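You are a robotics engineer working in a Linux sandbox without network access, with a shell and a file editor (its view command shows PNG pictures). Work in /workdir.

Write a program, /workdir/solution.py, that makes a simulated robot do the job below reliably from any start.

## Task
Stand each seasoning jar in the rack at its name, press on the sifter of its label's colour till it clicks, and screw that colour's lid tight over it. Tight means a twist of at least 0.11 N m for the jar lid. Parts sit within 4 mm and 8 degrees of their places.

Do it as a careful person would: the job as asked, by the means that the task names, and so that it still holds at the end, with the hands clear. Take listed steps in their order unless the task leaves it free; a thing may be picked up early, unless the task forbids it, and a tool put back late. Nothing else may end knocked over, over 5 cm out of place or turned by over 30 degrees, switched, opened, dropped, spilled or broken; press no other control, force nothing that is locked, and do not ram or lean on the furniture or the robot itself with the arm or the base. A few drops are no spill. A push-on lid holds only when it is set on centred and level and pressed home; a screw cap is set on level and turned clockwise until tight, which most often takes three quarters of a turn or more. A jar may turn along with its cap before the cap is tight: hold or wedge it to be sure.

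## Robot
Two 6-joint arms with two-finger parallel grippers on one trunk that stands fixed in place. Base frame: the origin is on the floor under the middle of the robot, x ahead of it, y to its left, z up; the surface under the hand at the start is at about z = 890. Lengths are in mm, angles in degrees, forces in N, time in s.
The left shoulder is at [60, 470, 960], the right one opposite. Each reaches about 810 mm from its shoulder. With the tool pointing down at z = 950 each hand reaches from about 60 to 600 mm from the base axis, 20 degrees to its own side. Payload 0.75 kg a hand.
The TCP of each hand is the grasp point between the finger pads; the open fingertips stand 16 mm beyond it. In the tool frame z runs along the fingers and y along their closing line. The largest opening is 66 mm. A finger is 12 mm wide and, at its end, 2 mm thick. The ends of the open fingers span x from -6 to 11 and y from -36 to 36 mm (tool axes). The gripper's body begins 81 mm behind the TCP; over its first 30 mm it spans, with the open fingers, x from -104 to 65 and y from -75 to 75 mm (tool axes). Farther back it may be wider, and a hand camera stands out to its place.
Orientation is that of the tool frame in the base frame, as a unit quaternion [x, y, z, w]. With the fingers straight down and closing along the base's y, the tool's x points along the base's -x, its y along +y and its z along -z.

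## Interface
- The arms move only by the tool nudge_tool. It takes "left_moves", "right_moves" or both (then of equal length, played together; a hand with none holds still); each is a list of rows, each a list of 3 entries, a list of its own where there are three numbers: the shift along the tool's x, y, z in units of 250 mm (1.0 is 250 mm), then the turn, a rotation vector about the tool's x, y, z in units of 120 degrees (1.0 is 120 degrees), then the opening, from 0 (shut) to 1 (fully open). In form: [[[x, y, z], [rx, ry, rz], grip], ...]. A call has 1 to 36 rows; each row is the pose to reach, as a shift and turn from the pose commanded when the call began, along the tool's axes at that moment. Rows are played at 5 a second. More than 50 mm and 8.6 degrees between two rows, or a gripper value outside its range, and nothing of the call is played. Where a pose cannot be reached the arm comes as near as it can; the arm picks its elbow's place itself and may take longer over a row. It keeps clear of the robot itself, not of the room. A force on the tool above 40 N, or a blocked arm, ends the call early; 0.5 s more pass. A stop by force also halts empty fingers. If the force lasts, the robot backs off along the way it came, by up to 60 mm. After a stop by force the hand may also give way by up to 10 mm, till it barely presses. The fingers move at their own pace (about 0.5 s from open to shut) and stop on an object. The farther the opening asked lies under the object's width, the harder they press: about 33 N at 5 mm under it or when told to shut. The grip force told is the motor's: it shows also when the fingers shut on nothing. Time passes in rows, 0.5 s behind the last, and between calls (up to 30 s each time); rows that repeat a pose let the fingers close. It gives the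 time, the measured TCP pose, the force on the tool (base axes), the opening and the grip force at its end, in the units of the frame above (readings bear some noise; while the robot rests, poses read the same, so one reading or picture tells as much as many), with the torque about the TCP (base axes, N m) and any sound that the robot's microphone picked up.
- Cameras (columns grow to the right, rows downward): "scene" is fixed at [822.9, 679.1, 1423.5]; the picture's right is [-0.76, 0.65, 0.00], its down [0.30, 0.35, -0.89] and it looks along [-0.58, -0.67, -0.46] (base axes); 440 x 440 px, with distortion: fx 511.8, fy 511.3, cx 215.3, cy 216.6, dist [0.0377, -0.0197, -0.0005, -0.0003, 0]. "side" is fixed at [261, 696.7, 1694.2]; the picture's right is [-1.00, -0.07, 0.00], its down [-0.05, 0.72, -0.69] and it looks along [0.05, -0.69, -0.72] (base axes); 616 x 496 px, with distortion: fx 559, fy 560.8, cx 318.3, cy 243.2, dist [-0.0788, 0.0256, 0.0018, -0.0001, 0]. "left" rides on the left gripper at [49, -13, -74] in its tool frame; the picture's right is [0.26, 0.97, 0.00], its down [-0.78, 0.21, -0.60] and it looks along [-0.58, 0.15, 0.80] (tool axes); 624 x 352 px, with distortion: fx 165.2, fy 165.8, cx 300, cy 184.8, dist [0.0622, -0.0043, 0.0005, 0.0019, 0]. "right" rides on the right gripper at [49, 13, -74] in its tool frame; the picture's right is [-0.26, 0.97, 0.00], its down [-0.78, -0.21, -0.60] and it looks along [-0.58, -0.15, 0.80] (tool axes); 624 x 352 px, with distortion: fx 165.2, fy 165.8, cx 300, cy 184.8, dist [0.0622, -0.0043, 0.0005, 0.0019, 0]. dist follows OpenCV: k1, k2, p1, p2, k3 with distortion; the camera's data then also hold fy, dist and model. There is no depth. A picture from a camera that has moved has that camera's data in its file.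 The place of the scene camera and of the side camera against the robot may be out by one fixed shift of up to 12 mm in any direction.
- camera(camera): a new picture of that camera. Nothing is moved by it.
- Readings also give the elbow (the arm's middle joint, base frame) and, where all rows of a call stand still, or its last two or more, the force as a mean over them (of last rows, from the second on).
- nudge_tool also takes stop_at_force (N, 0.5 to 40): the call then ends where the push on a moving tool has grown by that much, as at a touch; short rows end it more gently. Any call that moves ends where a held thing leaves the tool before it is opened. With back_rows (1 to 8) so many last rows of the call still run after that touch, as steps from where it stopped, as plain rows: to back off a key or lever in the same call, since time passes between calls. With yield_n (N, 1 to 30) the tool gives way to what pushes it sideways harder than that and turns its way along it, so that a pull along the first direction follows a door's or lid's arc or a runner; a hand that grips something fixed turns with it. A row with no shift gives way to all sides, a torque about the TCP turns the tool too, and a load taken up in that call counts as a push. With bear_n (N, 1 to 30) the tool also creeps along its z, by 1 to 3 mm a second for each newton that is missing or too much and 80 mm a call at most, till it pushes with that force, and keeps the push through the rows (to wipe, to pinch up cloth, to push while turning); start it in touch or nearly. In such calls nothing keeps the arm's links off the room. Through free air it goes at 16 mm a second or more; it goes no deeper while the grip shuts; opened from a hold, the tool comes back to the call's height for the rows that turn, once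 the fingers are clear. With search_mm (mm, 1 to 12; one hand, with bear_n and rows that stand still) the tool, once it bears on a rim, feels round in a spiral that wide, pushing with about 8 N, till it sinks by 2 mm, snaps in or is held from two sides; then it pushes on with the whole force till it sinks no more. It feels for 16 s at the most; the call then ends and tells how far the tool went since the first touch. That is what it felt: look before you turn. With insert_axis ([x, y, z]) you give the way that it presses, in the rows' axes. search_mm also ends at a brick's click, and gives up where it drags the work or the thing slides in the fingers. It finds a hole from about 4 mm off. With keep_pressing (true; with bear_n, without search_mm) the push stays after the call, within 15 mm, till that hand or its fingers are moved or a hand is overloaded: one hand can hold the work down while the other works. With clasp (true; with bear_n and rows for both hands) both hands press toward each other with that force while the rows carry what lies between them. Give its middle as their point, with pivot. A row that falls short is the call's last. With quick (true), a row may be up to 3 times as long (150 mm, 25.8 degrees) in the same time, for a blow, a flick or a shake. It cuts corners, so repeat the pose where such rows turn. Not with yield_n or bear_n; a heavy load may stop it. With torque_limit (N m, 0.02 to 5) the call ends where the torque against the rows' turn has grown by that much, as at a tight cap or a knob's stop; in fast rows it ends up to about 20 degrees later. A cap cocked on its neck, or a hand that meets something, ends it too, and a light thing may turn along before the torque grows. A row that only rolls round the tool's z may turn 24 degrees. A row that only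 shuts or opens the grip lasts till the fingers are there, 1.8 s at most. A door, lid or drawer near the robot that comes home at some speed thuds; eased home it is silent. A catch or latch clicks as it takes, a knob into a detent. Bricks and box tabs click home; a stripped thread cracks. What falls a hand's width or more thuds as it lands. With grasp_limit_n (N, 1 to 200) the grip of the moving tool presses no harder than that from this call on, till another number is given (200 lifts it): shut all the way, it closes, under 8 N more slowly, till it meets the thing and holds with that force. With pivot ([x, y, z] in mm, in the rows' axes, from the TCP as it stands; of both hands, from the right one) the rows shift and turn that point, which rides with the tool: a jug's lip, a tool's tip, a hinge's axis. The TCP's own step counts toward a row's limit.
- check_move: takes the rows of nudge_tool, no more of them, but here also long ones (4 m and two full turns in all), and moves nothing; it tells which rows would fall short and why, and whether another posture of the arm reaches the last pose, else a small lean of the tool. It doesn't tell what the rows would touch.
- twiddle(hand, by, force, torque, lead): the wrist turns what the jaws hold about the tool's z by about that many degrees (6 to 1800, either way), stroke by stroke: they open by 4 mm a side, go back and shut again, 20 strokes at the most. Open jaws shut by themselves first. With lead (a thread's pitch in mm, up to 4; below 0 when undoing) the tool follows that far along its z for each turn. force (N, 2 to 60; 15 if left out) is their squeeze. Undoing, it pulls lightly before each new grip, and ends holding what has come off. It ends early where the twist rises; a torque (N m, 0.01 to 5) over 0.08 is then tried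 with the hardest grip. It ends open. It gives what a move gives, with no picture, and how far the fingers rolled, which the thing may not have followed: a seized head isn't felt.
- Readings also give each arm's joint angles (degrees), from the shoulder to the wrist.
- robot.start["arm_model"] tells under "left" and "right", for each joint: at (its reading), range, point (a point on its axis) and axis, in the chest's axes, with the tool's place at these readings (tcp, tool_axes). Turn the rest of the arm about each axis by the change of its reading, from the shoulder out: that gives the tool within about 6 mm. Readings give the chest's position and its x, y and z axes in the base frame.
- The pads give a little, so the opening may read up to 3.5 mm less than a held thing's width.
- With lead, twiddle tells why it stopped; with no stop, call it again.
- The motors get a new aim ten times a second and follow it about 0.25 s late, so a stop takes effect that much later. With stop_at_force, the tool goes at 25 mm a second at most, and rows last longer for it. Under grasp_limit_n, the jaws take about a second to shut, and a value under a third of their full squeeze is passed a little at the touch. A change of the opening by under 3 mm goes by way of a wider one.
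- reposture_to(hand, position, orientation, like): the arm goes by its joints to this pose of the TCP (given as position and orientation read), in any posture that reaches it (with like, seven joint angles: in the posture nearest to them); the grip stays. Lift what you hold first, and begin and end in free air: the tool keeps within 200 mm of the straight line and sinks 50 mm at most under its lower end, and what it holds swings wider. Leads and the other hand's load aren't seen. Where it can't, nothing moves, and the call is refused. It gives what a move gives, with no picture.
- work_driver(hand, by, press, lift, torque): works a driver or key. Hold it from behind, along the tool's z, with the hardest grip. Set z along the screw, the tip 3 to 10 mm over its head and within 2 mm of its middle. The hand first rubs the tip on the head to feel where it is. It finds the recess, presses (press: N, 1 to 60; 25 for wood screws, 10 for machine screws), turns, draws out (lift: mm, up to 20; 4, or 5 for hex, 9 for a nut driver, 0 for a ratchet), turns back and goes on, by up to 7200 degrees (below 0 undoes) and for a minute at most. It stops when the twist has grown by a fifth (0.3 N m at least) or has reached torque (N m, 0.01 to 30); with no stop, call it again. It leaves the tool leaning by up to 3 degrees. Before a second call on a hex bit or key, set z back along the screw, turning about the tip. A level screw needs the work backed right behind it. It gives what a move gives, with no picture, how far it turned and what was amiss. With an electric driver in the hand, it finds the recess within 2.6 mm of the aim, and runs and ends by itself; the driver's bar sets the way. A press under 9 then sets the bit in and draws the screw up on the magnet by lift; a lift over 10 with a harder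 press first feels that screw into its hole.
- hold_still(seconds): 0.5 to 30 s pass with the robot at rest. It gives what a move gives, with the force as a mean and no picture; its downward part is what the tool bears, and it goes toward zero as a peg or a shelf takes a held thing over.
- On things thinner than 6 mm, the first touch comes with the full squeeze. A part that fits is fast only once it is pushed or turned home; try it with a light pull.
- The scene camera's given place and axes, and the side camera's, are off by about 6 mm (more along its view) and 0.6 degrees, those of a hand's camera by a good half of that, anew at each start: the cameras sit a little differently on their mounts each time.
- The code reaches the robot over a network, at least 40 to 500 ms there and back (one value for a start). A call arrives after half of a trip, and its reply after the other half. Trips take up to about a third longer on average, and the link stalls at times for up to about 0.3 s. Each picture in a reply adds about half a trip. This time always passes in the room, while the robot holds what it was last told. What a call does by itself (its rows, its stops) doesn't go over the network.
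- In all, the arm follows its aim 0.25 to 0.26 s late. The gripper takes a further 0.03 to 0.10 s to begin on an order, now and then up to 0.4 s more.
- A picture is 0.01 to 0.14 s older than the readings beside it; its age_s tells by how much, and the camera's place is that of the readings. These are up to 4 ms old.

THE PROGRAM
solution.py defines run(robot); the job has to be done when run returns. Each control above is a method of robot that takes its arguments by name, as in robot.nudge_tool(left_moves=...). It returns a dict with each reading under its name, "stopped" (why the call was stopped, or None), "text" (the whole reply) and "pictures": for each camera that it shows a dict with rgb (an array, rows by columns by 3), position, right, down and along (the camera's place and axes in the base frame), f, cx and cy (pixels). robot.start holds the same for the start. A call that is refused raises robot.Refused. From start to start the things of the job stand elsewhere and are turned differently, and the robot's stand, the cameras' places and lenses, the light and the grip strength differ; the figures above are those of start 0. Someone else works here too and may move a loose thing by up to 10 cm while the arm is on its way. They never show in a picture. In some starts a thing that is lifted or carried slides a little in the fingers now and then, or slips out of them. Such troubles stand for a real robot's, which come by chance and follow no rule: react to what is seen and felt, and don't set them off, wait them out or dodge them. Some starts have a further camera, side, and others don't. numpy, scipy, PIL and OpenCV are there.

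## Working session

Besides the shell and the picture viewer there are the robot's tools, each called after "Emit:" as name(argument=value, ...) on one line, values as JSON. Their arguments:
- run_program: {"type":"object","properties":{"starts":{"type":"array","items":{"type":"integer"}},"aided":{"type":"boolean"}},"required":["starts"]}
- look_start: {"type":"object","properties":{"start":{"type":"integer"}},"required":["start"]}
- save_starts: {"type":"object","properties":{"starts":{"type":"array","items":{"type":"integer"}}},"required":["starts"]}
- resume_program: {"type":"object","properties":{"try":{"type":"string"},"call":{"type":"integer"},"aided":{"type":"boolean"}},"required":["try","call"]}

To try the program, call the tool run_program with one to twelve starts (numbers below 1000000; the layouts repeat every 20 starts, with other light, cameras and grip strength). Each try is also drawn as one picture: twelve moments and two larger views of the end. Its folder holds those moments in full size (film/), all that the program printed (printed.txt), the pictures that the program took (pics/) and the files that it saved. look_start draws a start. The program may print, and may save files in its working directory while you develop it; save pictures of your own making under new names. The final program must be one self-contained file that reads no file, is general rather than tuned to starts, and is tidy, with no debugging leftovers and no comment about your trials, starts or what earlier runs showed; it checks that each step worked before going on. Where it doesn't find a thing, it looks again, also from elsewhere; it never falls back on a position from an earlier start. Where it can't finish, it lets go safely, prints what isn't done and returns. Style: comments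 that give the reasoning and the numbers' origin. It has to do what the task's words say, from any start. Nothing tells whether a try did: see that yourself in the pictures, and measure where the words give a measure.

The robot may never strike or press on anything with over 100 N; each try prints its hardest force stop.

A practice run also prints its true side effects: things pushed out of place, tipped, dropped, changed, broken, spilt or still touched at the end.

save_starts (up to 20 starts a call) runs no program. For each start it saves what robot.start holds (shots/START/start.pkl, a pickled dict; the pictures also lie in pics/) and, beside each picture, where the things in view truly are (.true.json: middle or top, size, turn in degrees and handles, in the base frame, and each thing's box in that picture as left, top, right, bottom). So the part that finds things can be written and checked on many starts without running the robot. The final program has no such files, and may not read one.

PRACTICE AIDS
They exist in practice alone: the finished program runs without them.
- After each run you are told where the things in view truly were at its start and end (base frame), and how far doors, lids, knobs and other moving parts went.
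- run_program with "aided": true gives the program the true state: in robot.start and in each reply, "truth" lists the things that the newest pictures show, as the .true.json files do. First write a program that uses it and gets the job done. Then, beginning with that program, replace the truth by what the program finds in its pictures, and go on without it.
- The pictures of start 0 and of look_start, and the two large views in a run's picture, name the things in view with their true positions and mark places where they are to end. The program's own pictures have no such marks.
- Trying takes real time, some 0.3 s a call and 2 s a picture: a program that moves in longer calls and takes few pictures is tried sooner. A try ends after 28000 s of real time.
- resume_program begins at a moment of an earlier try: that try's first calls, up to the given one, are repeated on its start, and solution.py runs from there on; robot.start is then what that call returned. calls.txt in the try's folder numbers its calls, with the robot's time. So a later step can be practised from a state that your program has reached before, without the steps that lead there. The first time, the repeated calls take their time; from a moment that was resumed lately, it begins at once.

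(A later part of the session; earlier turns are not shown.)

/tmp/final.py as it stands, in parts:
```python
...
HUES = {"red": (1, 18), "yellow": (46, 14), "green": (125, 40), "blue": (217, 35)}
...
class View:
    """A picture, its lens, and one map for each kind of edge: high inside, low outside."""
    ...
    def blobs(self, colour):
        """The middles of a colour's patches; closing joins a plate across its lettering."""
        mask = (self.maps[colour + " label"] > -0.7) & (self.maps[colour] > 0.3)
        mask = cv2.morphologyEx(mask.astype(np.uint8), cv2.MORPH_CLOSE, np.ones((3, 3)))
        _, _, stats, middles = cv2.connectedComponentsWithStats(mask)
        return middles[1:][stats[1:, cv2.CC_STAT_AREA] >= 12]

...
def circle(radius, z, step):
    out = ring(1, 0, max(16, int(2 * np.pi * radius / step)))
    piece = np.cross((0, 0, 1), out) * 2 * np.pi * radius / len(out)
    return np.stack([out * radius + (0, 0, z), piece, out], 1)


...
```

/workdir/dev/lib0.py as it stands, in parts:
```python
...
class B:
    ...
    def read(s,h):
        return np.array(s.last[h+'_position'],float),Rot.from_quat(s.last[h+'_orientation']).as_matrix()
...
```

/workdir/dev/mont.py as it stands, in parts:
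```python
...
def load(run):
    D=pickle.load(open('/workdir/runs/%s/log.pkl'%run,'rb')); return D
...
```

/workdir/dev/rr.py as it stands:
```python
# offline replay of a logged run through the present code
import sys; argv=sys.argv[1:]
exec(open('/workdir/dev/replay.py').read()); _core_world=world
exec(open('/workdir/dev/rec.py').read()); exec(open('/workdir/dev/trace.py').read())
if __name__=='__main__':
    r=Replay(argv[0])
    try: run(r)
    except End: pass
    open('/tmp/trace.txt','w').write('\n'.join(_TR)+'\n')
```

Emit:
run_program(starts=[121,122,126,127,128,129,130,131,132,133,134,135], aided=true)

```text
start 121: the program ran to its end; ended at 1163 s after 728 calls; force stops 0; side effects: none; picture: runs/016_start121/film.png
truly, at the start (base frame, mm): seasoning rack middle [500.0, 16.0, 904.0], turned -93.0 degrees; chilli jar middle [426.0, 238.0, 929.0], turned -58.0 degrees; sesame jar middle [428.0, 328.0, 929.0], turned 49.0 degrees; seaweed jar middle [508.0, 306.0, 929.0], turned -27.0 degrees; sea salt jar middle [349.0, 187.0, 929.0], turned 156.0 degrees; jar sifter middle [370.0, -15.0, 896.0], turned 119.0 degrees; jar lid middle [518.0, -352.0, 904.0], turned -10.0 degrees; jar sifter middle [336.0, 114.0, 896.0], turned -90.0 degrees; jar lid middle [448.0, -232.0, 904.0], turned -119.0 degrees; jar sifter middle [335.0, -166.0, 896.0], turned 110.0 degrees; jar lid middle [407.0, -147.0, 904.0], turned -84.0 degrees; jar sifter middle [395.0, 71.0, 896.0], turned -136.0 degrees; jar lid middle [529.0, -188.0, 904.0], turned 154.0 degrees; teaspoon middle [570.0, 250.0, 897.0], turned -90.0 degrees; kitchen scale tare button middle [604.0, -45.0, 909.0], slid to -0.0 (shut 0.0, open 2.0); cereal bowl middle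 [640.0, -180.0, 921.0], turned -90.0 degrees
truly, at the end (base frame, mm): seasoning rack middle [500.0, 15.0, 904.0], turned -93.0 degrees; chilli jar middle [513.0, 123.0, 939.0], turned -91.0 degrees; sesame jar middle [510.0, 52.0, 939.0], turned -2.0 degrees; seaweed jar middle [506.0, -21.0, 939.0], turned -94.0 degrees; sea salt jar middle [502.0, -93.0, 939.0], turned 88.0 degrees; jar sifter middle [513.0, 123.0, 976.0], turned 136.0 degrees; jar lid middle [513.0, 123.0, 972.0], turned 54.0 degrees; jar sifter middle [510.0, 52.0, 976.0], turned -81.0 degrees; jar lid middle [510.0, 52.0, 972.0], turned -95.0 degrees; jar sifter middle [506.0, -21.0, 976.0], turned 105.0 degrees; jar lid middle [506.0, -21.0, 972.0], turned -84.0 degrees; jar sifter middle [502.0, -93.0, 976.0], turned -153.0 degrees; jar lid middle [502.0, -93.0, 972.0], turned 165.0 degrees; teaspoon middle [570.0, 250.0, 897.0], turned -90.0 degrees; mug middle [630.0, -380.0, 937.0], turned 110.0 degrees; kettle switch middle [663.0, 212.0, 928.0], turned to 0.0 degrees (shut 0.0, open 14.0)
truly, parts that move: kitchen scale tare button slides from 0 (shut) to 2 (open) mm: -0 at the start, -0 to -0 on the way, -0 at the end; kettle switch turns from 0 (shut) to 14 (open) degrees: 0 at the start, 0 to 0 on the way, 0 at the end; kettle lid turns from 0 (shut) to 82 (open) degrees: -0 at the start, -0 to -0 on the way, -0 at the end; cutlery drawer slides from 0 (shut) to 420 (open) mm: 0 at the start, 0 to 0 on the way, 0 at the end
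cpu 47
wall {'nudge_tool': array([ 554.  , 2036.43, 3342.  ]), 'camera': array([174.  , 340.86,   0.  ])}

start 122: the program ran to its end; ended at 1061 s after 673 calls; force stops 0; side effects: none; picture: runs/016_start122/film.png
truly, at the start (base frame, mm): seasoning rack middle [425.0, 107.0, 904.0], turned -94.0 degrees; chilli jar middle [442.0, 314.0, 929.0], turned 29.0 degrees; sesame jar middle [327.0, 404.0, 929.0], turned -127.0 degrees; seaweed jar middle [513.0, 417.0, 929.0], turned -164.0 degrees; sea salt jar middle [323.0, 333.0, 929.0], turned -92.0 degrees; jar sifter middle [338.0, 68.0, 896.0], turned 88.0 degrees; jar lid middle [342.0, -216.0, 904.0], turned 57.0 degrees; jar sifter middle [321.0, 137.0, 896.0], turned -128.0 degrees; jar lid middle [474.0, -111.0, 904.0], turned -72.0 degrees; jar sifter middle [293.0, -70.0, 896.0], turned -68.0 degrees; jar lid middle [375.0, -101.0, 904.0], turned 88.0 degrees; jar sifter middle [324.0, 5.0, 896.0], turned -167.0 degrees; jar lid middle [367.0, -328.0, 904.0], turned -157.0 degrees; kitchen scale tare button middle [554.0, 5.0, 909.0], slid to -0.0 (shut 0.0, open 2.0); cereal bowl middle [590.0, -130.0, 921.0], turned -90.0 degrees; teaspoon middle [520.0, 300.0, 897.0], turned -90.0 degrees
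truly, at the end (base frame, mm): seasoning rack middle [425.0, 107.0, 904.0], turned -94.0 degrees; chilli jar middle [440.0, 214.0, 939.0], turned -3.0 degrees; sesame jar middle [434.0, 142.0, 939.0], turned 176.0 degrees; seaweed jar middle [431.0, 71.0, 939.0], turned 177.0 degrees; sea salt jar middle [424.0, -2.0, 939.0], turned -94.0 degrees; jar sifter middle [440.0, 214.0, 976.0], turned 105.0 degrees; jar lid middle [440.0, 214.0, 972.0], turned 109.0 degrees; jar sifter middle [434.0, 142.0, 976.0], turned -125.0 degrees; jar lid middle [434.0, 142.0, 972.0], turned -31.0 degrees; jar sifter middle [431.0, 71.0, 976.0], turned -52.0 degrees; jar lid middle [431.0, 71.0, 972.0], turned 79.0 degrees; jar sifter middle [424.0, -2.0, 976.0], turned -177.0 degrees; jar lid middle [424.0, -2.0, 972.0], turned -135.0 degrees; teaspoon middle [520.0, 300.0, 897.0], turned -90.0 degrees; mug middle [580.0, -330.0, 937.0], turned 110.0 degrees; kettle switch middle [613.0, 263.0, 928.0], turned to 0.0 degrees (shut 0.0, open 14.0)
truly, parts that move: kitchen scale tare button slides from 0 (shut) to 2 (open) mm: -0 at the start, -0 to -0 on the way, -0 at the end; kettle switch turns from 0 (shut) to 14 (open) degrees: 0 at the start, 0 to 0 on the way, 0 at the end; kettle lid turns from 0 (shut) to 82 (open) degrees: -0 at the start, -0 to -0 on the way, -0 at the end
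cpu 47
wall {'nudge_tool': array([ 505.  , 1881.26, 3272.  ]), 'camera': array([168.  , 313.71,   0.  ])}

start 126: the program ran to its end; ended at 1268 s after 762 calls; force stops 0; side effects: none; picture: runs/016_start126/film.png
truly, at the start (base frame, mm): seasoning rack middle [445.0, 9.0, 904.0], turned 88.0 degrees; chilli jar middle [425.0, 240.0, 929.0], turned -89.0 degrees; sesame jar middle [302.0, 360.0, 929.0], turned 113.0 degrees; seaweed jar middle [415.0, 316.0, 929.0], turned -83.0 degrees; sea salt jar middle [322.0, 242.0, 929.0], turned 139.0 degrees; jar sifter middle [286.0, -15.0, 896.0], turned 57.0 degrees; jar lid middle [337.0, -324.0, 904.0], turned -179.0 degrees; jar sifter middle [317.0, 154.0, 896.0], turned -75.0 degrees; jar lid middle [432.0, -220.0, 904.0], turned 21.0 degrees; jar sifter middle [352.0, -70.0, 896.0], turned -116.0 degrees; jar lid middle [300.0, -176.0, 904.0], turned 157.0 degrees; jar sifter middle [353.0, 51.0, 896.0], turned -180.0 degrees; jar lid middle [424.0, -341.0, 904.0], turned 67.0 degrees; kitchen scale tare button middle [554.0, -45.0, 909.0], slid to -0.0 (shut 0.0, open 2.0); cereal bowl middle [590.0, -180.0, 921.0], turned -90.0 degrees; teaspoon middle [520.0, 250.0, 897.0], turned -90.0 degrees
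truly, at the end (base frame, mm): seasoning rack middle [445.0, 9.0, 904.0], turned 88.0 degrees; chilli jar middle [433.0, -99.0, 939.0], turned -92.0 degrees; sesame jar middle [435.0, -27.0, 939.0], turned 88.0 degrees; seaweed jar middle [438.0, 46.0, 939.0], turned -92.0 degrees; sea salt jar middle [441.0, 117.0, 939.0], turned 179.0 degrees; jar sifter middle [433.0, -99.0, 976.0], turned 37.0 degrees; jar lid middle [433.0, -99.0, 972.0], turned -168.0 degrees; jar sifter middle [435.0, -27.0, 976.0], turned -97.0 degrees; jar lid middle [435.0, -27.0, 972.0], turned 36.0 degrees; jar sifter middle [438.0, 46.0, 976.0], turned -104.0 degrees; jar lid middle [438.0, 46.0, 972.0], turned 158.0 degrees; jar sifter middle [441.0, 117.0, 976.0], turned -165.0 degrees; jar lid middle [441.0, 117.0, 972.0], turned 133.0 degrees; teaspoon middle [520.0, 250.0, 897.0], turned -90.0 degrees; mug middle [580.0, -380.0, 937.0], turned 110.0 degrees; kettle switch middle [613.0, 212.0, 928.0], turned to 0.0 degrees (shut 0.0, open 14.0)
truly, parts that move: kitchen scale tare button slides from 0 (shut) to 2 (open) mm: -0 at the start, -0 to -0 on the way, -0 at the end; kettle switch turns from 0 (shut) to 14 (open) degrees: 0 at the start, 0 to 0 on the way, 0 at the end; kettle lid turns from 0 (shut) to 82 (open) degrees: -0 at the start, -0 to -0 on the way, -0 at the end; cutlery drawer slides from 0 (shut) to 420 (open) mm: 0 at the start, 0 to 0 on the way, 0 at the end
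309 press sifter yellow - the yellow sifter does not fit the yellow jar
cpu 49
wall {'nudge_tool': array([ 575.  , 2134.91, 3389.  ]), 'camera': array([187.  , 391.99,   0.  ])}

start 127: the program ran to its end; ended at 1332 s after 805 calls; force stops 0; side effects: none; picture: runs/016_start127/film.png
truly, at the start (base frame, mm): seasoning rack middle [439.0, -27.0, 904.0], turned -98.0 degrees; chilli jar middle [406.0, 221.0, 929.0], turned -94.0 degrees; sesame jar middle [354.0, 324.0, 929.0], turned -8.0 degrees; seaweed jar middle [420.0, 312.0, 929.0], turned -92.0 degrees; sea salt jar middle [327.0, 147.0, 929.0], turned -82.0 degrees; jar sifter middle [326.0, -45.0, 896.0], turned -10.0 degrees; jar lid middle [328.0, -341.0, 904.0], turned -11.0 degrees; jar sifter middle [334.0, 209.0, 896.0], turned -177.0 degrees; jar lid middle [429.0, -241.0, 904.0], turned -61.0 degrees; jar sifter middle [323.0, -140.0, 896.0], turned -9.0 degrees; jar lid middle [327.0, -221.0, 904.0], turned -84.0 degrees; jar sifter middle [321.0, 32.0, 896.0], turned -103.0 degrees; jar lid middle [414.0, -356.0, 904.0], turned 172.0 degrees; kitchen scale tare button middle [554.0, -45.0, 909.0], slid to -0.0 (shut 0.0, open 2.0); cereal bowl middle [590.0, -180.0, 921.0], turned -90.0 degrees; teaspoon middle [520.0, 250.0, 897.0], turned -90.0 degrees
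truly, at the end (base frame, mm): seasoning rack middle [439.0, -27.0, 904.0], turned -98.0 degrees; chilli jar middle [462.0, 79.0, 939.0], turned -97.0 degrees; sesame jar middle [452.0, 8.0, 939.0], turned -8.0 degrees; seaweed jar middle [420.0, 312.0, 929.0], turned -92.0 degrees; sea salt jar middle [433.0, -135.0, 939.0], turned -97.0 degrees; jar sifter middle [462.0, 79.0, 976.0], turned 13.0 degrees; jar lid middle [462.0, 79.0, 972.0], turned -26.0 degrees; jar sifter middle [452.0, 8.0, 976.0], turned -178.0 degrees; jar lid middle [452.0, 8.0, 972.0], turned -39.0 degrees; jar sifter middle [323.0, -140.0, 896.0], turned -9.0 degrees; jar lid middle [327.0, -221.0, 904.0], turned -84.0 degrees; jar sifter middle [433.0, -135.0, 976.0], turned -120.0 degrees; jar lid middle [433.0, -135.0, 972.0], turned -164.0 degrees; mug middle [580.0, -380.0, 937.0], turned 110.0 degrees; teaspoon middle [520.0, 250.0, 897.0], turned -90.0 degrees; cereal bowl middle [590.0, -180.0, 921.0], turned -90.0 degrees
truly, parts that move: kitchen scale tare button slides from 0 (shut) to 2 (open) mm: -0 at the start, -0 to -0 on the way, -0 at the end; kettle switch turns from 0 (shut) to 14 (open) degrees: 0 at the start, 0 to 0 on the way, 0 at the end; kettle lid turns from 0 (shut) to 82 (open) degrees: -0 at the start, -0 to -0 on the way, -0 at the end
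100 rack jar green - it was not found
134 rack jar green - it was not found
168 rack jar green - it was not found
202 rack jar green - it was not found
236 rack jar green - it was not found
270 rack jar green - it was not found
304 rack jar green - it was not found
Not done: the green jar is not in the rack; any later step on it is left out.
592 screw lid red - the red lid does not reach the thread
cpu 66
wall {'nudge_tool': array([ 553.  , 1947.76, 3855.  ]), 'camera': array([252.  , 509.14,   0.  ])}

start 128: the program ran to its end; ended at 858 s after 476 calls; force stops 0; side effects: none; picture: runs/016_start128/film.png
truly, at the start (base frame, mm): seasoning rack middle [513.0, 37.0, 904.0], turned 90.0 degrees; chilli jar middle [544.0, 249.0, 929.0], turned 67.0 degrees; sesame jar middle [438.0, 391.0, 929.0], turned -108.0 degrees; seaweed jar middle [542.0, 354.0, 929.0], turned -18.0 degrees; sea salt jar middle [461.0, 227.0, 929.0], turned 87.0 degrees; jar sifter middle [411.0, 24.0, 896.0], turned -90.0 degrees; jar lid middle [411.0, -364.0, 904.0], turned -57.0 degrees; jar sifter middle [393.0, 173.0, 896.0], turned 113.0 degrees; jar lid middle [467.0, -179.0, 904.0], turned -58.0 degrees; jar sifter middle [411.0, -87.0, 896.0], turned -46.0 degrees; jar lid middle [386.0, -161.0, 904.0], turned 115.0 degrees; jar sifter middle [417.0, 82.0, 896.0], turned 122.0 degrees; jar lid middle [567.0, -235.0, 904.0], turned 132.0 degrees
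truly, at the end (base frame, mm): seasoning rack middle [513.0, 37.0, 904.0], turned 90.0 degrees; chilli jar middle [544.0, 249.0, 929.0], turned 67.0 degrees; sesame jar middle [438.0, 391.0, 929.0], turned -108.0 degrees; seaweed jar middle [542.0, 354.0, 929.0], turned -18.0 degrees; sea salt jar middle [461.0, 227.0, 929.0], turned 87.0 degrees; jar sifter middle [411.0, 24.0, 896.0], turned -90.0 degrees; jar lid middle [411.0, -364.0, 904.0], turned -57.0 degrees; jar sifter middle [393.0, 173.0, 896.0], turned 113.0 degrees; jar lid middle [467.0, -179.0, 904.0], turned -58.0 degrees; jar sifter middle [411.0, -87.0, 896.0], turned -46.0 degrees; jar lid middle [386.0, -161.0, 904.0], turned 115.0 degrees; jar sifter middle [417.0, 82.0, 896.0], turned 122.0 degrees; jar lid middle [567.0, -235.0, 904.0], turned 132.0 degrees; mug middle [680.0, -330.0, 937.0], turned 110.0 degrees; cereal bowl middle [690.0, -130.0, 921.0], turned -90.0 degrees; tumbler middle [800.0, -220.0, 936.0], turned -90.0 degrees
truly, parts that move: kitchen scale tare button slides from 0 (shut) to 2 (open) mm: -0 at the start, -0 to -0 on the way, -0 at the end; kettle switch turns from 0 (shut) to 14 (open) degrees: 0 at the start, 0 to 0 on the way, 0 at the end; kettle lid turns from 0 (shut) to 82 (open) degrees: -0 at the start, -0 to -0 on the way, -0 at the end
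survey - the rack was not found
survey - the rack was not found
survey - the rack was not found
survey - the rack was not found
survey - the rack was not found
survey - the rack was not found
survey - the rack was not found
Not done: nothing was moved, since the rack was not found.
cpu 48
wall {'nudge_tool': array([ 252.  , 1054.65, 2406.  ]), 'camera': array([224.  , 518.18,   0.  ])}

start 129: the program ran to its end; ended at 1132 s after 708 calls; force stops 0; side effects: none; picture: runs/016_start129/film.png
truly, at the start (base frame, mm): seasoning rack middle [469.0, -18.0, 904.0], turned -92.0 degrees; chilli jar middle [510.0, 215.0, 929.0], turned -5.0 degrees; sesame jar middle [417.0, 177.0, 929.0], turned 50.0 degrees; seaweed jar middle [446.0, 316.0, 929.0], turned 159.0 degrees; sea salt jar middle [345.0, 209.0, 929.0], turned 8.0 degrees; jar sifter middle [374.0, -77.0, 896.0], turned -111.0 degrees; jar lid middle [373.0, -408.0, 904.0], turned 77.0 degrees; jar sifter middle [359.0, 76.0, 896.0], turned 85.0 degrees; jar lid middle [425.0, -260.0, 904.0], turned 23.0 degrees; jar sifter middle [378.0, -158.0, 896.0], turned -63.0 degrees; jar lid middle [346.0, -255.0, 904.0], turned -20.0 degrees; jar sifter middle [338.0, 1.0, 896.0], turned 131.0 degrees; jar lid middle [490.0, -342.0, 904.0], turned 171.0 degrees; mug middle [630.0, -430.0, 937.0], turned 110.0 degrees; cereal bowl middle [640.0, -230.0, 921.0], turned -90.0 degrees; teaspoon middle [570.0, 200.0, 897.0], turned -90.0 degrees
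truly, at the end (base frame, mm): seasoning rack middle [469.0, -19.0, 904.0], turned -92.0 degrees; chilli jar middle [481.0, 90.0, 939.0], turned -2.0 degrees; sesame jar middle [478.0, 17.0, 939.0], turned -4.0 degrees; seaweed jar middle [475.0, -56.0, 939.0], turned 88.0 degrees; sea salt jar middle [472.0, -128.0, 939.0], turned -2.0 degrees; jar sifter middle [481.0, 90.0, 976.0], turned -92.0 degrees; jar lid middle [481.0, 90.0, 972.0], turned 146.0 degrees; jar sifter middle [478.0, 17.0, 976.0], turned 97.0 degrees; jar lid middle [478.0, 17.0, 972.0], turned 38.0 degrees; jar sifter middle [475.0, -56.0, 976.0], turned -65.0 degrees; jar lid middle [475.0, -56.0, 972.0], turned -11.0 degrees; jar sifter middle [472.0, -128.0, 976.0], turned 109.0 degrees; jar lid middle [472.0, -128.0, 972.0], turned -166.0 degrees; mug middle [630.0, -430.0, 937.0], turned 110.0 degrees; teaspoon middle [570.0, 200.0, 897.0], turned -90.0 degrees; cereal bowl middle [640.0, -230.0, 921.0], turned -90.0 degrees
truly, parts that move: kitchen scale tare button slides from 0 (shut) to 2 (open) mm: -0 at the start, -0 to -0 on the way, -0 at the end; kettle switch turns from 0 (shut) to 14 (open) degrees: 0 at the start, 0 to 0 on the way, 0 at the end; kettle lid turns from 0 (shut) to 82 (open) degrees: -0 at the start, -0 to -0 on the way, -0 at the end; cutlery drawer slides from 0 (shut) to 420 (open) mm: 0 at the start, 0 to 0 on the way, 0 at the end
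40 rack jar blue - the blue jar has been moved
66 rack jar blue - the blue jar left the fingers
cpu 52
wall {'nudge_tool': array([ 528.  , 2084.01, 3439.  ]), 'camera': array([180.  , 342.26,   0.  ])}

start 130: the program ran to its end; ended at 1236 s after 727 calls; force stops 0; side effects: none; picture: runs/016_start130/film.png
truly, at the start (base frame, mm): seasoning rack middle [472.0, 9.0, 904.0], turned -81.0 degrees; chilli jar middle [430.0, 205.0, 929.0], turned -82.0 degrees; sesame jar middle [368.0, 314.0, 929.0], turned 100.0 degrees; seaweed jar middle [502.0, 261.0, 929.0], turned -131.0 degrees; sea salt jar middle [359.0, 150.0, 929.0], turned 41.0 degrees; jar sifter middle [360.0, -102.0, 896.0], turned 66.0 degrees; jar lid middle [371.0, -395.0, 904.0], turned -167.0 degrees; jar sifter middle [349.0, 73.0, 896.0], turned 151.0 degrees; jar lid middle [524.0, -240.0, 904.0], turned 156.0 degrees; jar sifter middle [350.0, -166.0, 896.0], turned 69.0 degrees; jar lid middle [429.0, -234.0, 904.0], turned -142.0 degrees; jar sifter middle [369.0, -20.0, 896.0], turned -20.0 degrees; jar lid middle [473.0, -325.0, 904.0], turned 112.0 degrees; teaspoon middle [570.0, 200.0, 897.0], turned -90.0 degrees; kitchen scale tare button middle [604.0, -95.0, 909.0], slid to -0.0 (shut 0.0, open 2.0); kettle switch middle [663.0, 162.0, 928.0], turned to 0.0 degrees (shut 0.0, open 14.0)
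truly, at the end (base frame, mm): seasoning rack middle [472.0, 9.0, 904.0], turned -81.0 degrees; chilli jar middle [462.0, 117.0, 939.0], turned -82.0 degrees; sesame jar middle [474.0, 46.0, 939.0], turned 98.0 degrees; seaweed jar middle [485.0, -26.0, 939.0], turned -171.0 degrees; sea salt jar middle [497.0, -96.0, 939.0], turned 9.0 degrees; jar sifter middle [462.0, 117.0, 976.0], turned 72.0 degrees; jar lid middle [462.0, 117.0, 972.0], turned -107.0 degrees; jar sifter middle [474.0, 46.0, 976.0], turned 167.0 degrees; jar lid middle [474.0, 46.0, 972.0], turned -177.0 degrees; jar sifter middle [485.0, -26.0, 976.0], turned 73.0 degrees; jar lid middle [485.0, -26.0, 972.0], turned -130.0 degrees; jar sifter middle [497.0, -96.0, 976.0], turned -37.0 degrees; jar lid middle [497.0, -96.0, 972.0], turned 131.0 degrees; mug middle [630.0, -430.0, 937.0], turned 110.0 degrees; teaspoon middle [570.0, 200.0, 897.0], turned -90.0 degrees; cereal bowl middle [640.0, -230.0, 921.0], turned -90.0 degrees
truly, parts that move: kitchen scale tare button slides from 0 (shut) to 2 (open) mm: -0 at the start, -0 to -0 on the way, -0 at the end; kettle switch turns from 0 (shut) to 14 (open) degrees: 0 at the start, 0 to 0 on the way, 0 at the end; kettle lid turns from 0 (shut) to 82 (open) degrees: -0 at the start, -0 to -0 on the way, -0 at the end
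70 rack jar green - the green jar has been moved
329 press sifter red - the red sifter does not click
cpu 47
wall {'nudge_tool': array([ 551.  , 2079.05, 3394.  ]), 'camera': array([176.  , 372.14,   0.  ])}

start 131: the program ran to its end; ended at 1379 s after 870 calls; force stops 0; side effects: none; picture: runs/016_start131/film.png
truly, at the start (base frame, mm): seasoning rack middle [546.0, 92.0, 904.0], turned -90.0 degrees; chilli jar middle [507.0, 297.0, 929.0], turned -15.0 degrees; sesame jar middle [394.0, 447.0, 929.0], turned -11.0 degrees; seaweed jar middle [564.0, 424.0, 929.0], turned 98.0 degrees; sea salt jar middle [422.0, 365.0, 929.0], turned -104.0 degrees; jar sifter middle [456.0, 93.0, 896.0], turned -121.0 degrees; jar lid middle [552.0, -295.0, 904.0], turned -98.0 degrees; jar sifter middle [414.0, 265.0, 896.0], turned -21.0 degrees; jar lid middle [557.0, -105.0, 904.0], turned -80.0 degrees; jar sifter middle [430.0, -5.0, 896.0], turned 92.0 degrees; jar lid middle [466.0, -136.0, 904.0], turned -82.0 degrees; jar sifter middle [437.0, 192.0, 896.0], turned -79.0 degrees; jar lid middle [545.0, -205.0, 904.0], turned 176.0 degrees
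truly, at the end (base frame, mm): seasoning rack middle [546.0, 91.0, 904.0], turned -90.0 degrees; chilli jar middle [553.0, 200.0, 939.0], turned 0.0 degrees; sesame jar middle [553.0, 128.0, 939.0], turned 1.0 degrees; seaweed jar middle [554.0, 56.0, 939.0], turned 91.0 degrees; sea salt jar middle [553.0, -17.0, 939.0], turned -180.0 degrees; jar sifter middle [553.0, 200.0, 976.0], turned -108.0 degrees; jar lid middle [553.0, 200.0, 972.0], turned -50.0 degrees; jar sifter middle [553.0, 128.0, 976.0], turned -25.0 degrees; jar lid middle [553.0, 128.0, 972.0], turned -49.0 degrees; jar sifter middle [554.0, 56.0, 976.0], turned 104.0 degrees; jar lid middle [554.0, 56.0, 972.0], turned -62.0 degrees; jar sifter middle [553.0, -17.0, 976.0], turned -90.0 degrees; jar lid middle [553.0, -17.0, 972.0], turned -170.0 degrees; teaspoon middle [620.0, 350.0, 897.0], turned -90.0 degrees; mug middle [680.0, -280.0, 937.0], turned 110.0 degrees; kettle switch middle [714.0, 312.0, 928.0], turned to 0.0 degrees (shut 0.0, open 14.0)
truly, parts that move: kitchen scale tare button slides from 0 (shut) to 2 (open) mm: -0 at the start, -0 to -0 on the way, -0 at the end; kettle switch turns from 0 (shut) to 14 (open) degrees: 0 at the start, 0 to 0 on the way, 0 at the end; kettle lid turns from 0 (shut) to 82 (open) degrees: -0 at the start, -0 to -0 on the way, -0 at the end
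191 rack jar red - the red jar jams in its pocket
231 rack jar red - the red jar jams in its pocket
cpu 56
wall {'nudge_tool': array([ 665.  , 2472.93, 3800.  ]), 'camera': array([205.  , 408.08,   0.  ])}

start 132: the program ran to its end; ended at 1266 s after 764 calls; force stops 0; side effects: none; picture: runs/016_start132/film.png
truly, at the start (base frame, mm): seasoning rack middle [530.0, 63.0, 904.0], turned -90.0 degrees; chilli jar middle [558.0, 287.0, 929.0], turned -146.0 degrees; sesame jar middle [463.0, 321.0, 929.0], turned 126.0 degrees; seaweed jar middle [551.0, 409.0, 929.0], turned 32.0 degrees; sea salt jar middle [440.0, 241.0, 929.0], turned 127.0 degrees; jar sifter middle [406.0, 36.0, 896.0], turned -82.0 degrees; jar lid middle [444.0, -341.0, 904.0], turned -64.0 degrees; jar sifter middle [435.0, 149.0, 896.0], turned -96.0 degrees; jar lid middle [505.0, -149.0, 904.0], turned 123.0 degrees; jar sifter middle [441.0, -37.0, 896.0], turned -72.0 degrees; jar lid middle [403.0, -108.0, 904.0], turned -171.0 degrees; jar sifter middle [420.0, 90.0, 896.0], turned -91.0 degrees; jar lid middle [447.0, -233.0, 904.0], turned -18.0 degrees; teaspoon middle [620.0, 300.0, 897.0], turned -90.0 degrees; kitchen scale tare button middle [654.0, 5.0, 909.0], slid to -0.0 (shut 0.0, open 2.0); cereal bowl middle [690.0, -130.0, 921.0], turned -90.0 degrees
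truly, at the end (base frame, mm): seasoning rack middle [531.0, 63.0, 904.0], turned -90.0 degrees; chilli jar middle [538.0, 172.0, 939.0], turned -179.0 degrees; sesame jar middle [538.0, 100.0, 939.0], turned 91.0 degrees; seaweed jar middle [539.0, 28.0, 939.0], turned 1.0 degrees; sea salt jar middle [539.0, -46.0, 939.0], turned 90.0 degrees; jar sifter middle [538.0, 172.0, 976.0], turned -62.0 degrees; jar lid middle [538.0, 172.0, 972.0], turned -12.0 degrees; jar sifter middle [538.0, 100.0, 976.0], turned -91.0 degrees; jar lid middle [538.0, 100.0, 972.0], turned 159.0 degrees; jar sifter middle [539.0, 28.0, 976.0], turned -65.0 degrees; jar lid middle [539.0, 28.0, 972.0], turned -155.0 degrees; jar sifter middle [539.0, -46.0, 976.0], turned -110.0 degrees; jar lid middle [539.0, -46.0, 972.0], turned -9.0 degrees; teaspoon middle [620.0, 300.0, 897.0], turned -90.0 degrees; mug middle [680.0, -330.0, 937.0], turned 110.0 degrees
truly, parts that move: kitchen scale tare button slides from 0 (shut) to 2 (open) mm: -0 at the start, -0 to -0 on the way, -0 at the end; kettle switch turns from 0 (shut) to 14 (open) degrees: 0 at the start, 0 to 0 on the way, 0 at the end; kettle lid turns from 0 (shut) to 82 (open) degrees: -0 at the start, -0 to -0 on the way, -0 at the end; cutlery drawer slides from 0 (shut) to 420 (open) mm: 0 at the start, 0 to 0 on the way, 0 at the end
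40 rack jar blue - the blue jar is not where it was thought to be
cpu 55
wall {'nudge_tool': array([ 580.  , 2235.63, 3446.  ]), 'camera': array([184.  , 389.93,   0.  ])}

start 133: the program ran to its end; ended at 1047 s after 661 calls; force stops 0; side effects: none; picture: runs/016_start133/film.png
truly, at the start (base frame, mm): seasoning rack middle [414.0, 49.0, 904.0], turned -95.0 degrees; chilli jar middle [419.0, 281.0, 929.0], turned 52.0 degrees; sesame jar middle [314.0, 400.0, 929.0], turned 109.0 degrees; seaweed jar middle [404.0, 402.0, 929.0], turned -39.0 degrees; sea salt jar middle [310.0, 284.0, 929.0], turned 113.0 degrees; jar sifter middle [315.0, 16.0, 896.0], turned -92.0 degrees; jar lid middle [310.0, -274.0, 904.0], turned -30.0 degrees; jar sifter middle [314.0, 206.0, 896.0], turned 58.0 degrees; jar lid middle [468.0, -184.0, 904.0], turned -140.0 degrees; jar sifter middle [302.0, -64.0, 896.0], turned -66.0 degrees; jar lid middle [319.0, -150.0, 904.0], turned -101.0 degrees; jar sifter middle [306.0, 115.0, 896.0], turned -79.0 degrees; jar lid middle [459.0, -268.0, 904.0], turned -133.0 degrees; kitchen scale tare button middle [554.0, 5.0, 909.0], slid to -0.0 (shut 0.0, open 2.0); teaspoon middle [520.0, 300.0, 897.0], turned -90.0 degrees; cereal bowl middle [590.0, -130.0, 921.0], turned -90.0 degrees
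truly, at the end (base frame, mm): seasoning rack middle [414.0, 49.0, 904.0], turned -95.0 degrees; chilli jar middle [431.0, 155.0, 939.0], turned 85.0 degrees; sesame jar middle [424.0, 83.0, 939.0], turned 85.0 degrees; seaweed jar middle [419.0, 12.0, 939.0], turned -97.0 degrees; sea salt jar middle [412.0, -59.0, 939.0], turned 86.0 degrees; jar sifter middle [431.0, 155.0, 976.0], turned -74.0 degrees; jar lid middle [431.0, 155.0, 972.0], turned 13.0 degrees; jar sifter middle [424.0, 83.0, 976.0], turned 59.0 degrees; jar lid middle [424.0, 83.0, 972.0], turned -120.0 degrees; jar sifter middle [419.0, 12.0, 976.0], turned -58.0 degrees; jar lid middle [419.0, 12.0, 972.0], turned -99.0 degrees; jar sifter middle [412.0, -59.0, 976.0], turned -93.0 degrees; jar lid middle [412.0, -59.0, 972.0], turned -107.0 degrees; teaspoon middle [520.0, 300.0, 897.0], turned -90.0 degrees; mug middle [580.0, -330.0, 937.0], turned 110.0 degrees; kettle switch middle [613.0, 263.0, 928.0], turned to 0.0 degrees (shut 0.0, open 14.0)
truly, parts that move: kitchen scale tare button slides from 0 (shut) to 2 (open) mm: -0 at the start, -0 to -0 on the way, -0 at the end; kettle switch turns from 0 (shut) to 14 (open) degrees: 0 at the start, 0 to 0 on the way, 0 at the end; kettle lid turns from 0 (shut) to 82 (open) degrees: -0 at the start, -0 to -0 on the way, -0 at the end; cutlery drawer slides from 0 (shut) to 420 (open) mm: 0 at the start, 0 to 0 on the way, 0 at the end
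177 rack jar red - the red jar jams in its pocket
cpu 42
wall {'nudge_tool': array([ 492.  , 1882.39, 3215.  ]), 'camera': array([169.  , 329.95,   0.  ])}

start 134: the program ran to its end; ended at 1455 s after 951 calls; force stops 0; side effects: none; picture: runs/016_start134/film.png
truly, at the start (base frame, mm): seasoning rack middle [428.0, 24.0, 904.0], turned -97.0 degrees; chilli jar middle [447.0, 235.0, 929.0], turned 57.0 degrees; sesame jar middle [352.0, 358.0, 929.0], turned -102.0 degrees; seaweed jar middle [462.0, 360.0, 929.0], turned 87.0 degrees; sea salt jar middle [349.0, 226.0, 929.0], turned -95.0 degrees; jar sifter middle [297.0, -85.0, 896.0], turned -131.0 degrees; jar lid middle [317.0, -370.0, 904.0], turned 47.0 degrees; jar sifter middle [320.0, 139.0, 896.0], turned -105.0 degrees; jar lid middle [442.0, -238.0, 904.0], turned -150.0 degrees; jar sifter middle [291.0, -161.0, 896.0], turned 177.0 degrees; jar lid middle [357.0, -184.0, 904.0], turned 82.0 degrees; jar sifter middle [310.0, 67.0, 896.0], turned -119.0 degrees; jar lid middle [409.0, -379.0, 904.0], turned -152.0 degrees; teaspoon middle [520.0, 250.0, 897.0], turned -90.0 degrees; cereal bowl middle [590.0, -180.0, 921.0], turned -90.0 degrees; kitchen scale tare button middle [554.0, -45.0, 909.0], slid to -0.0 (shut 0.0, open 2.0)
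truly, at the end (base frame, mm): seasoning rack middle [466.0, -34.0, 904.0], turned -97.0 degrees; chilli jar middle [486.0, 73.0, 939.0], turned 83.0 degrees; sesame jar middle [479.0, 1.0, 939.0], turned -95.0 degrees; seaweed jar middle [470.0, -71.0, 939.0], turned 84.0 degrees; sea salt jar middle [462.0, -142.0, 939.0], turned 175.0 degrees; jar sifter middle [486.0, 73.0, 976.0], turned -96.0 degrees; jar lid middle [486.0, 73.0, 972.0], turned 79.0 degrees; jar sifter middle [479.0, 1.0, 976.0], turned -100.0 degrees; jar lid middle [479.0, 1.0, 972.0], turned -132.0 degrees; jar sifter middle [470.0, -71.0, 976.0], turned 166.0 degrees; jar lid middle [470.0, -71.0, 972.0], turned 80.0 degrees; jar sifter middle [462.0, -142.0, 976.0], turned -144.0 degrees; jar lid middle [462.0, -142.0, 972.0], turned -127.0 degrees; teaspoon middle [520.0, 250.0, 897.0], turned -90.0 degrees; mug middle [580.0, -380.0, 937.0], turned 110.0 degrees; kettle switch middle [613.0, 213.0, 928.0], turned to 0.0 degrees (shut 0.0, open 14.0)
truly, parts that move: kitchen scale tare button slides from 0 (shut) to 2 (open) mm: -0 at the start, -0 to -0 on the way, -0 at the end; kettle lid turns from 0 (shut) to 82 (open) degrees: -0 at the start, -0 to -0 on the way, -0 at the end; kettle switch turns from 0 (shut) to 14 (open) degrees: 0 at the start, 0 to 0 on the way, 0 at the end
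125 rack jar blue - the blue jar does not fit the seasoning rack
144 rack jar blue - the seasoning rack is not where it was thought to be
378 rack jar red - the red jar jams in its pocket
cpu 66
wall {'nudge_tool': array([ 721.  , 2495.22, 4055.  ]), 'camera': array([230.  , 434.93,   0.  ])}

start 135: the program ran to its end; ended at 1151 s after 678 calls; force stops 0; side effects: none; picture: runs/016_start135/film.png
truly, at the start (base frame, mm): seasoning rack middle [473.0, 57.0, 904.0], turned -83.0 degrees; chilli jar middle [490.0, 281.0, 929.0], turned -150.0 degrees; sesame jar middle [425.0, 353.0, 929.0], turned -6.0 degrees; seaweed jar middle [495.0, 386.0, 929.0], turned -21.0 degrees; sea salt jar middle [406.0, 255.0, 929.0], turned -139.0 degrees; jar sifter middle [348.0, -40.0, 896.0], turned -54.0 degrees; jar lid middle [399.0, -292.0, 904.0], turned -74.0 degrees; jar sifter middle [310.0, 156.0, 896.0], turned -136.0 degrees; jar lid middle [511.0, -158.0, 904.0], turned -112.0 degrees; jar sifter middle [342.0, -123.0, 896.0], turned -2.0 degrees; jar lid middle [387.0, -194.0, 904.0], turned -144.0 degrees; jar sifter middle [354.0, 61.0, 896.0], turned -119.0 degrees; jar lid middle [477.0, -299.0, 904.0], turned -149.0 degrees; kitchen scale tare button middle [604.0, 5.0, 909.0], slid to -0.0 (shut 0.0, open 2.0); teaspoon middle [570.0, 300.0, 897.0], turned -90.0 degrees; cereal bowl middle [640.0, -130.0, 921.0], turned -90.0 degrees
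truly, at the end (base frame, mm): seasoning rack middle [473.0, 57.0, 904.0], turned -83.0 degrees; chilli jar middle [467.0, 165.0, 939.0], turned -174.0 degrees; sesame jar middle [476.0, 94.0, 939.0], turned 8.0 degrees; seaweed jar middle [485.0, 23.0, 939.0], turned -84.0 degrees; sea salt jar middle [493.0, -49.0, 939.0], turned -173.0 degrees; jar sifter middle [467.0, 165.0, 976.0], turned -31.0 degrees; jar lid middle [467.0, 165.0, 972.0], turned -27.0 degrees; jar sifter middle [476.0, 94.0, 976.0], turned -126.0 degrees; jar lid middle [476.0, 94.0, 972.0], turned -74.0 degrees; jar sifter middle [485.0, 23.0, 976.0], turned 14.0 degrees; jar lid middle [485.0, 23.0, 972.0], turned -138.0 degrees; jar sifter middle [493.0, -49.0, 976.0], turned -131.0 degrees; jar lid middle [493.0, -49.0, 972.0], turned -127.0 degrees; teaspoon middle [570.0, 300.0, 897.0], turned -90.0 degrees; mug middle [630.0, -330.0, 937.0], turned 110.0 degrees; kettle switch middle [664.0, 262.0, 928.0], turned to 0.0 degrees (shut 0.0, open 14.0)
truly, parts that move: kitchen scale tare button slides from 0 (shut) to 2 (open) mm: -0 at the start, -0 to -0 on the way, -0 at the end; kettle switch turns from 0 (shut) to 14 (open) degrees: 0 at the start, 0 to 0 on the way, 0 at the end; kettle lid turns from 0 (shut) to 82 (open) degrees: -0 at the start, -0 to -0 on the way, -0 at the end; cutlery drawer slides from 0 (shut) to 420 (open) mm: 0 at the start, 0 to 0 on the way, 0 at the end
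cpu 48
wall {'nudge_tool': array([ 510.  , 1953.38, 3275.  ]), 'camera': array([168.  , 349.41,   0.  ])}
```

```bash
cd /workdir && head -20 runs/016_start128/trace.txt | cut -c1-160; echo; head -18 runs/016_start127/trace.txt | cut -c1-160; cat dev/mont.py dev/ov2.py dev/p2.py
```

```text
3 look l 
5 look l sR8/10
7 look l sR8/9 yL9/10 bS10/4 rS8/10 gS9/10 gL9/5
9 look l sR7/9 bS8/10 rS10/10 yS9/10
11 look l yS10/5
13 look l bS9/10 yS9/10 bJ5/7 rL5/10
15 look l sR7/9 bS10/3 bJ4/10 rL4/8 gJ6/10 rJ6/10
17 look l sR8/4 gJ8/10 rJ4/10
20 look r sR8/4 gJ8/10 rJ4/10
22 look r sR8/4 gJ8/10 rJ4/10
24 look r sR8/4 gJ8/10 rJ4/10
26 look r sR8/4 gJ8/10 rJ4/10
28 look r sR8/4 gJ8/10 rJ4/10
30 look r sR8/4 gJ8/10 rJ4/10
32 look r sR8/4 gJ8/10 rJ4/10
34 look r sR8/4 gJ8/10 rJ4/10
37 look l sR8/8 bS8/10 rS10/10 gS10/10 yS9/10 rL3/2
39 look l sR8/10 bJ6/10 rL2/3
41 look l sR8/8 yL10/10 bS10/3 rS9/10 gS9/10 gL8/6
43 look l sR7/9 bS9/10 rS9/9 yS9/10

3 look l sR7/10 rS10/4 rJ7/10 gS8/4
5 look l sR9/5
7 look l sR9/9 rS10/10 gS10/10
9 look l sR6/5 rS10/7 rJ5/9 gS10/7 yJ8/10 yS8/10 bS8/10 bJ6/10
11 look l yJ5/10 yS8/9 bS10/5 bJ4/6
13 look l rJ5/9 yS7/10 bS10/2 bJ7/6
15 look l sR8/3 rJ8/8
17 look l 
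20 look r sR9/10 bL9/7 yL9/10
22 look r sR9/6 bL8/3 yL9/6
24 look r sR9/7 bS10/10
26 look r sR6/6 rS10/10 gS10/10 bS10/10 bL9/10 yL9/5 rL10/10 gL9/10
28 look r rS10/6 gS10/8 bL10/7 yL9/10 rL10/10 gL9/9
30 look r sR8/6 rS10/3 gS10/4 bL10/10 yL10/8 rL9/9 gL9/6
32 look r sR8/3 bL9/8 yL9/10
34 look r 
34 ===== rack_jar blue time 58.6
34 plan right lean 40 turn 90 spot None
import sys,pickle,cv2,numpy as np
def load(run):
    D=pickle.load(open('/workdir/runs/%s/log.pkl'%run,'rb')); return D
if __name__=='__main__':
    D=load(sys.argv[1]); idx=[int(a) for a in sys.argv[2].split(',')]
    ims=[]
    for i in idx:
        e=D['log'][i]
        for k,p in e[2]['pictures'].items():
            im=cv2.imdecode(p['png'],1)[...,::-1].copy(); cv2.putText(im,str(i),(5,20),0,.6,(0,255,255),2); ims.append(cv2.resize(im,(624,352)))
    while len(ims)%2: ims.append(ims[0]*0)
    cv2.imwrite('/tmp/m.png',np.vstack([np.hstack(ims[i:i+2]) for i in range(0,len(ims),2)]))
# replay a run and draw overlays at the given call numbers: ov2.py run n1,n2,...
__name__='x'
exec(open('/workdir/dev/rr.py').read())
want=[int(a) for a in argv[1].split(',')]; ims=[]
_pic=Arm.picture
def pic(s): s.view=_pic(s); return s.view
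Arm.picture=pic
_look=Bench.look
def look(s,a):
    _look(s,a); n=len(r.log)
    if n in want:
        raw=np.clip(a.view.rgb*200,0,255).astype(np.uint8)
        im=draw(a.view,raw,[t for t in s.things() if t.shown]+[a.fingers],s.things()+[a.fingers],2)
        cv2.putText(im,str(n),(5,40),0,1.2,(0,255,255),3); ims.append(im)
        d=inv(a.mount)@a.camera.local
        print(n,'fingers seen %.2f'%a.fingers.seen,'mount',(a.camera.local[:3,3]-a.mount[:3,3]).round(1),(turn_of(d)/DEG).round(2),'joint err',(a.joints.error/DEG).round(1))
    if n>=max(want): raise End()
Bench.look=look
r=Replay(argv[0])
try: run(r)
except End: pass
if len(argv)>2:
    x0,y0,x1,y1=[2*int(a) for a in argv[2].split(',')]; ims=[i[y0:y1,x0:x1] for i in ims]
nc=2 if ims[0].shape[1]>520 else 3
while len(ims)%nc: ims.append(ims[0]*0)
M=np.vstack([np.hstack(ims[i:i+nc]) for i in range(0,len(ims),nc)])
if M.shape[1]>1700: M=cv2.resize(M,None,fx=1700/M.shape[1],fy=1700/M.shape[1],interpolation=cv2.INTER_AREA)
cv2.imwrite('/tmp/m.png',M)
exec(open('/workdir/dev/core.py').read())
class R:
    Refused=Exception
for k in (map(int,sys.argv[1:]) if sys.argv[1:] else range(20)):
    r=R(); r.start=pickle.load(open('/workdir/shots/%d/start.pkl'%k,'rb')); j=Job(r)
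    for t in world(pickle.load(open('/workdir/dev/lay.pkl','rb'))[k]):
        j.scene.add(t,np.zeros(6)); t.belief=1
        if isinstance(t,Rack): j.rack=t
        else: j.parts[type(t),t.colour]=t
    j.ground=[t.world()[:2,3] for t in j.things()]
    cols=sorted(HUES,key=lambda c:(j.rack.world()@j.rack.seat(c))[1,3]); out=''; t0=time.time()
    for kind,z in ((Jar,0),(Sifter,SIFTER_HOME),(Lid,THREAD_START)):
        out+=' |'
        if kind is Lid: cols=sorted(cols,key=lambda c:-min(a.stretch(j.rack.world()@j.rack.seat(c)) for a in j.arms))
        for c in cols:
            p=j.parts[kind,c]; seat=j.rack.world()@j.rack.seat(c); goal=raised(seat,{Jar:18,Sifter:78,Lid:THREAD_START}[kind]); out+=' '
            try:
                for n in range(3):
                    arm,grip,turn,spot=j.plan(p,goal); lean=180-tilt_of(grip)/DEG
                    cost=j.leg(arm,p,p.world(),goal if spot is None else spot)[0]
                    out+='%s%d:%.0f'%(arm.side[0],round(lean),cost)
                    if spot is None: break
                    p.local=spot@turn; out+='>'
            except Trouble as e: out+='FAIL'
            p.parent,p.local=(j.rack,j.rack.seat(c)) if kind is Jar else (j.parts[Jar,c],pose(at=(0,0,z)))
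            if kind is Lid:
                arm,grip,st=j.plan_strokes(p); out+='(%s%d/%d)'%(arm.side[0],round(180-tilt_of(grip)/DEG),round(st/DEG)); p.local[2,3]=LID_HOME
    print(k,out,'%.0fs'%(time.time()-t0))
```

```bash
cd /workdir && python3 dev/mont.py 016_start128 2,4,6,8,19,21,23,25
```

```text
(no output)
```

View /tmp/m.png

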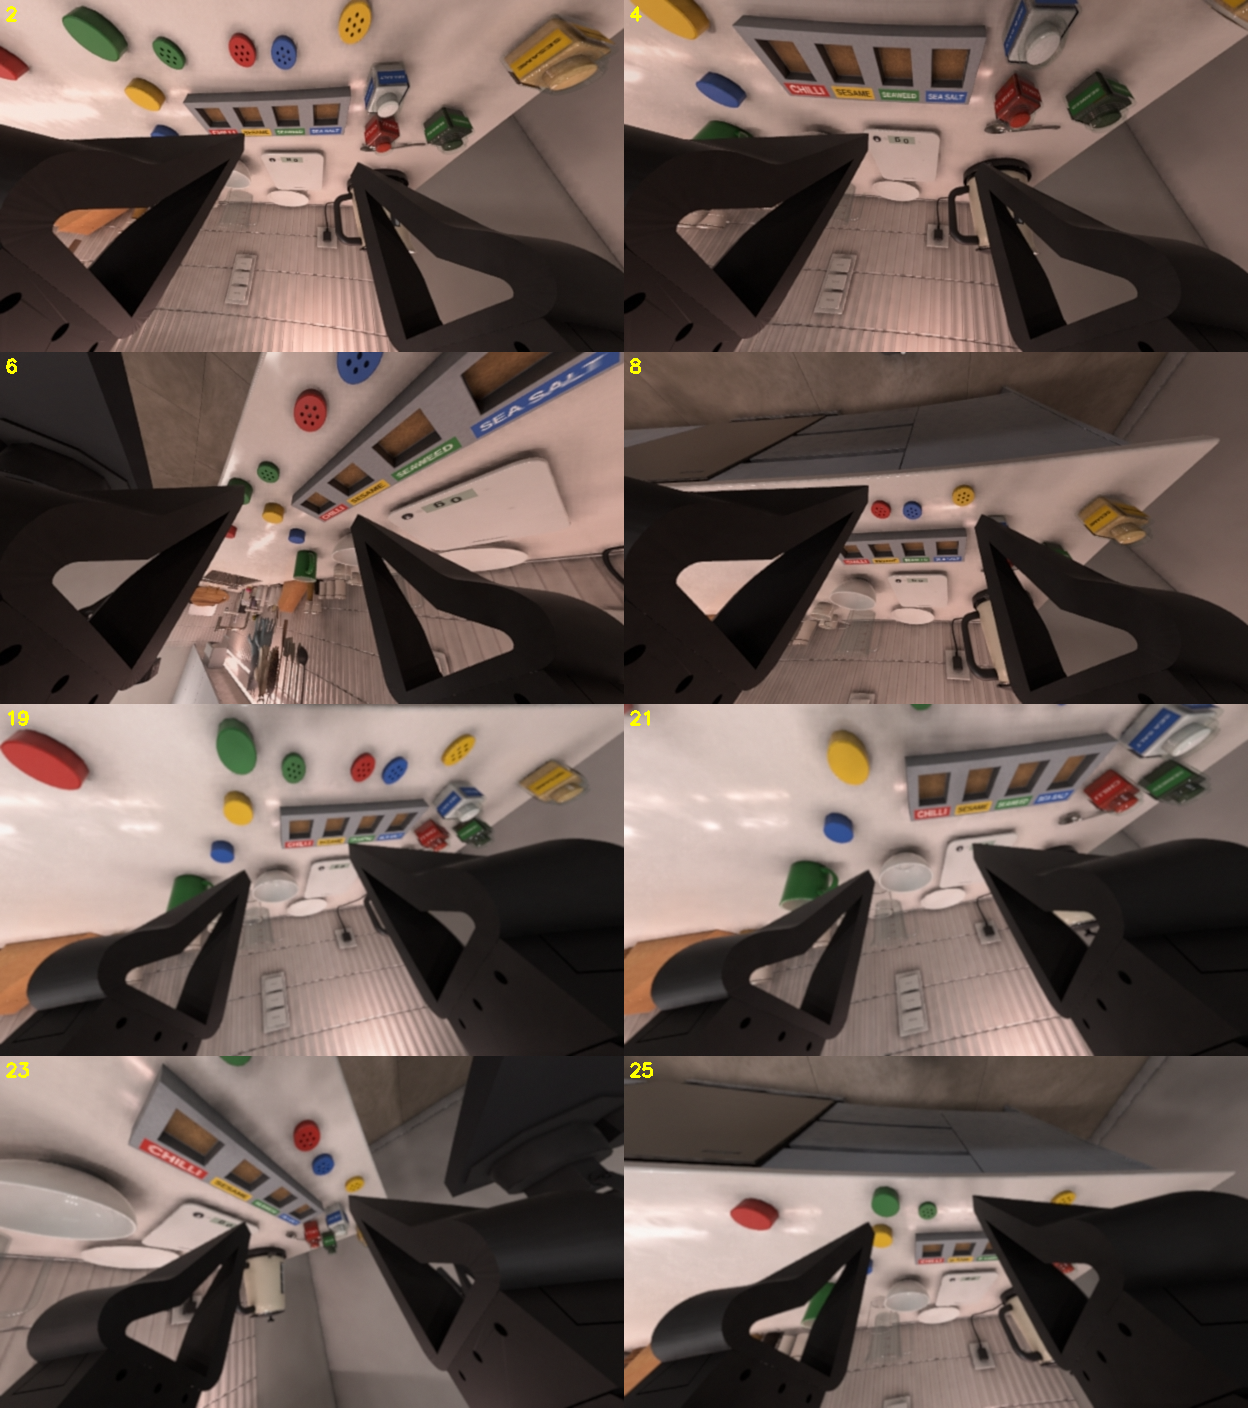

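```bash
cd /workdir && cat > dev/b1.py <<'E'
__name__='x'
exec(open('/workdir/dev/core.py').read())
D=pickle.load(open('runs/%s/log.pkl'%sys.argv[1],'rb')); ims=[]
for i in map(int,sys.argv[2].split(',')):
    for k,p in D['log'][i][2]['pictures'].items():
        v=View(dict(p,rgb=cv2.imdecode(p['png'],1)))
        im=np.clip(v.rgb*200,0,255).astype(np.uint8)[...,::-1].copy(); m=im//3
        for c,col in zip(HUES,[(0,0,255),(0,255,255),(0,255,0),(255,0,0)]):
            weak=(v.maps[c+' label']>-0.9)&(v.maps[c]>0.18); m[weak]=np.array(col)*.5
            m[(v.maps[c+' label']>-0.7)&(v.maps[c]>0.3)]=col
            for b in v.blobs(c): cv2.circle(m,tuple(b.round().astype(int).tolist()),1,(255,255,255),-1)
        ims.append(np.hstack([im,m])[:220])
cv2.imwrite('/tmp/m.png',cv2.resize(np.vstack(ims),None,fx=1.3,fy=1.3))
E
python3 dev/b1.py 016_start128 19,21,23,31; cp /tmp/m.png /tmp/m1.png; python3 dev/mont.py 016_start127 2,8,10,12,14,16
```

```text
(no output)
```

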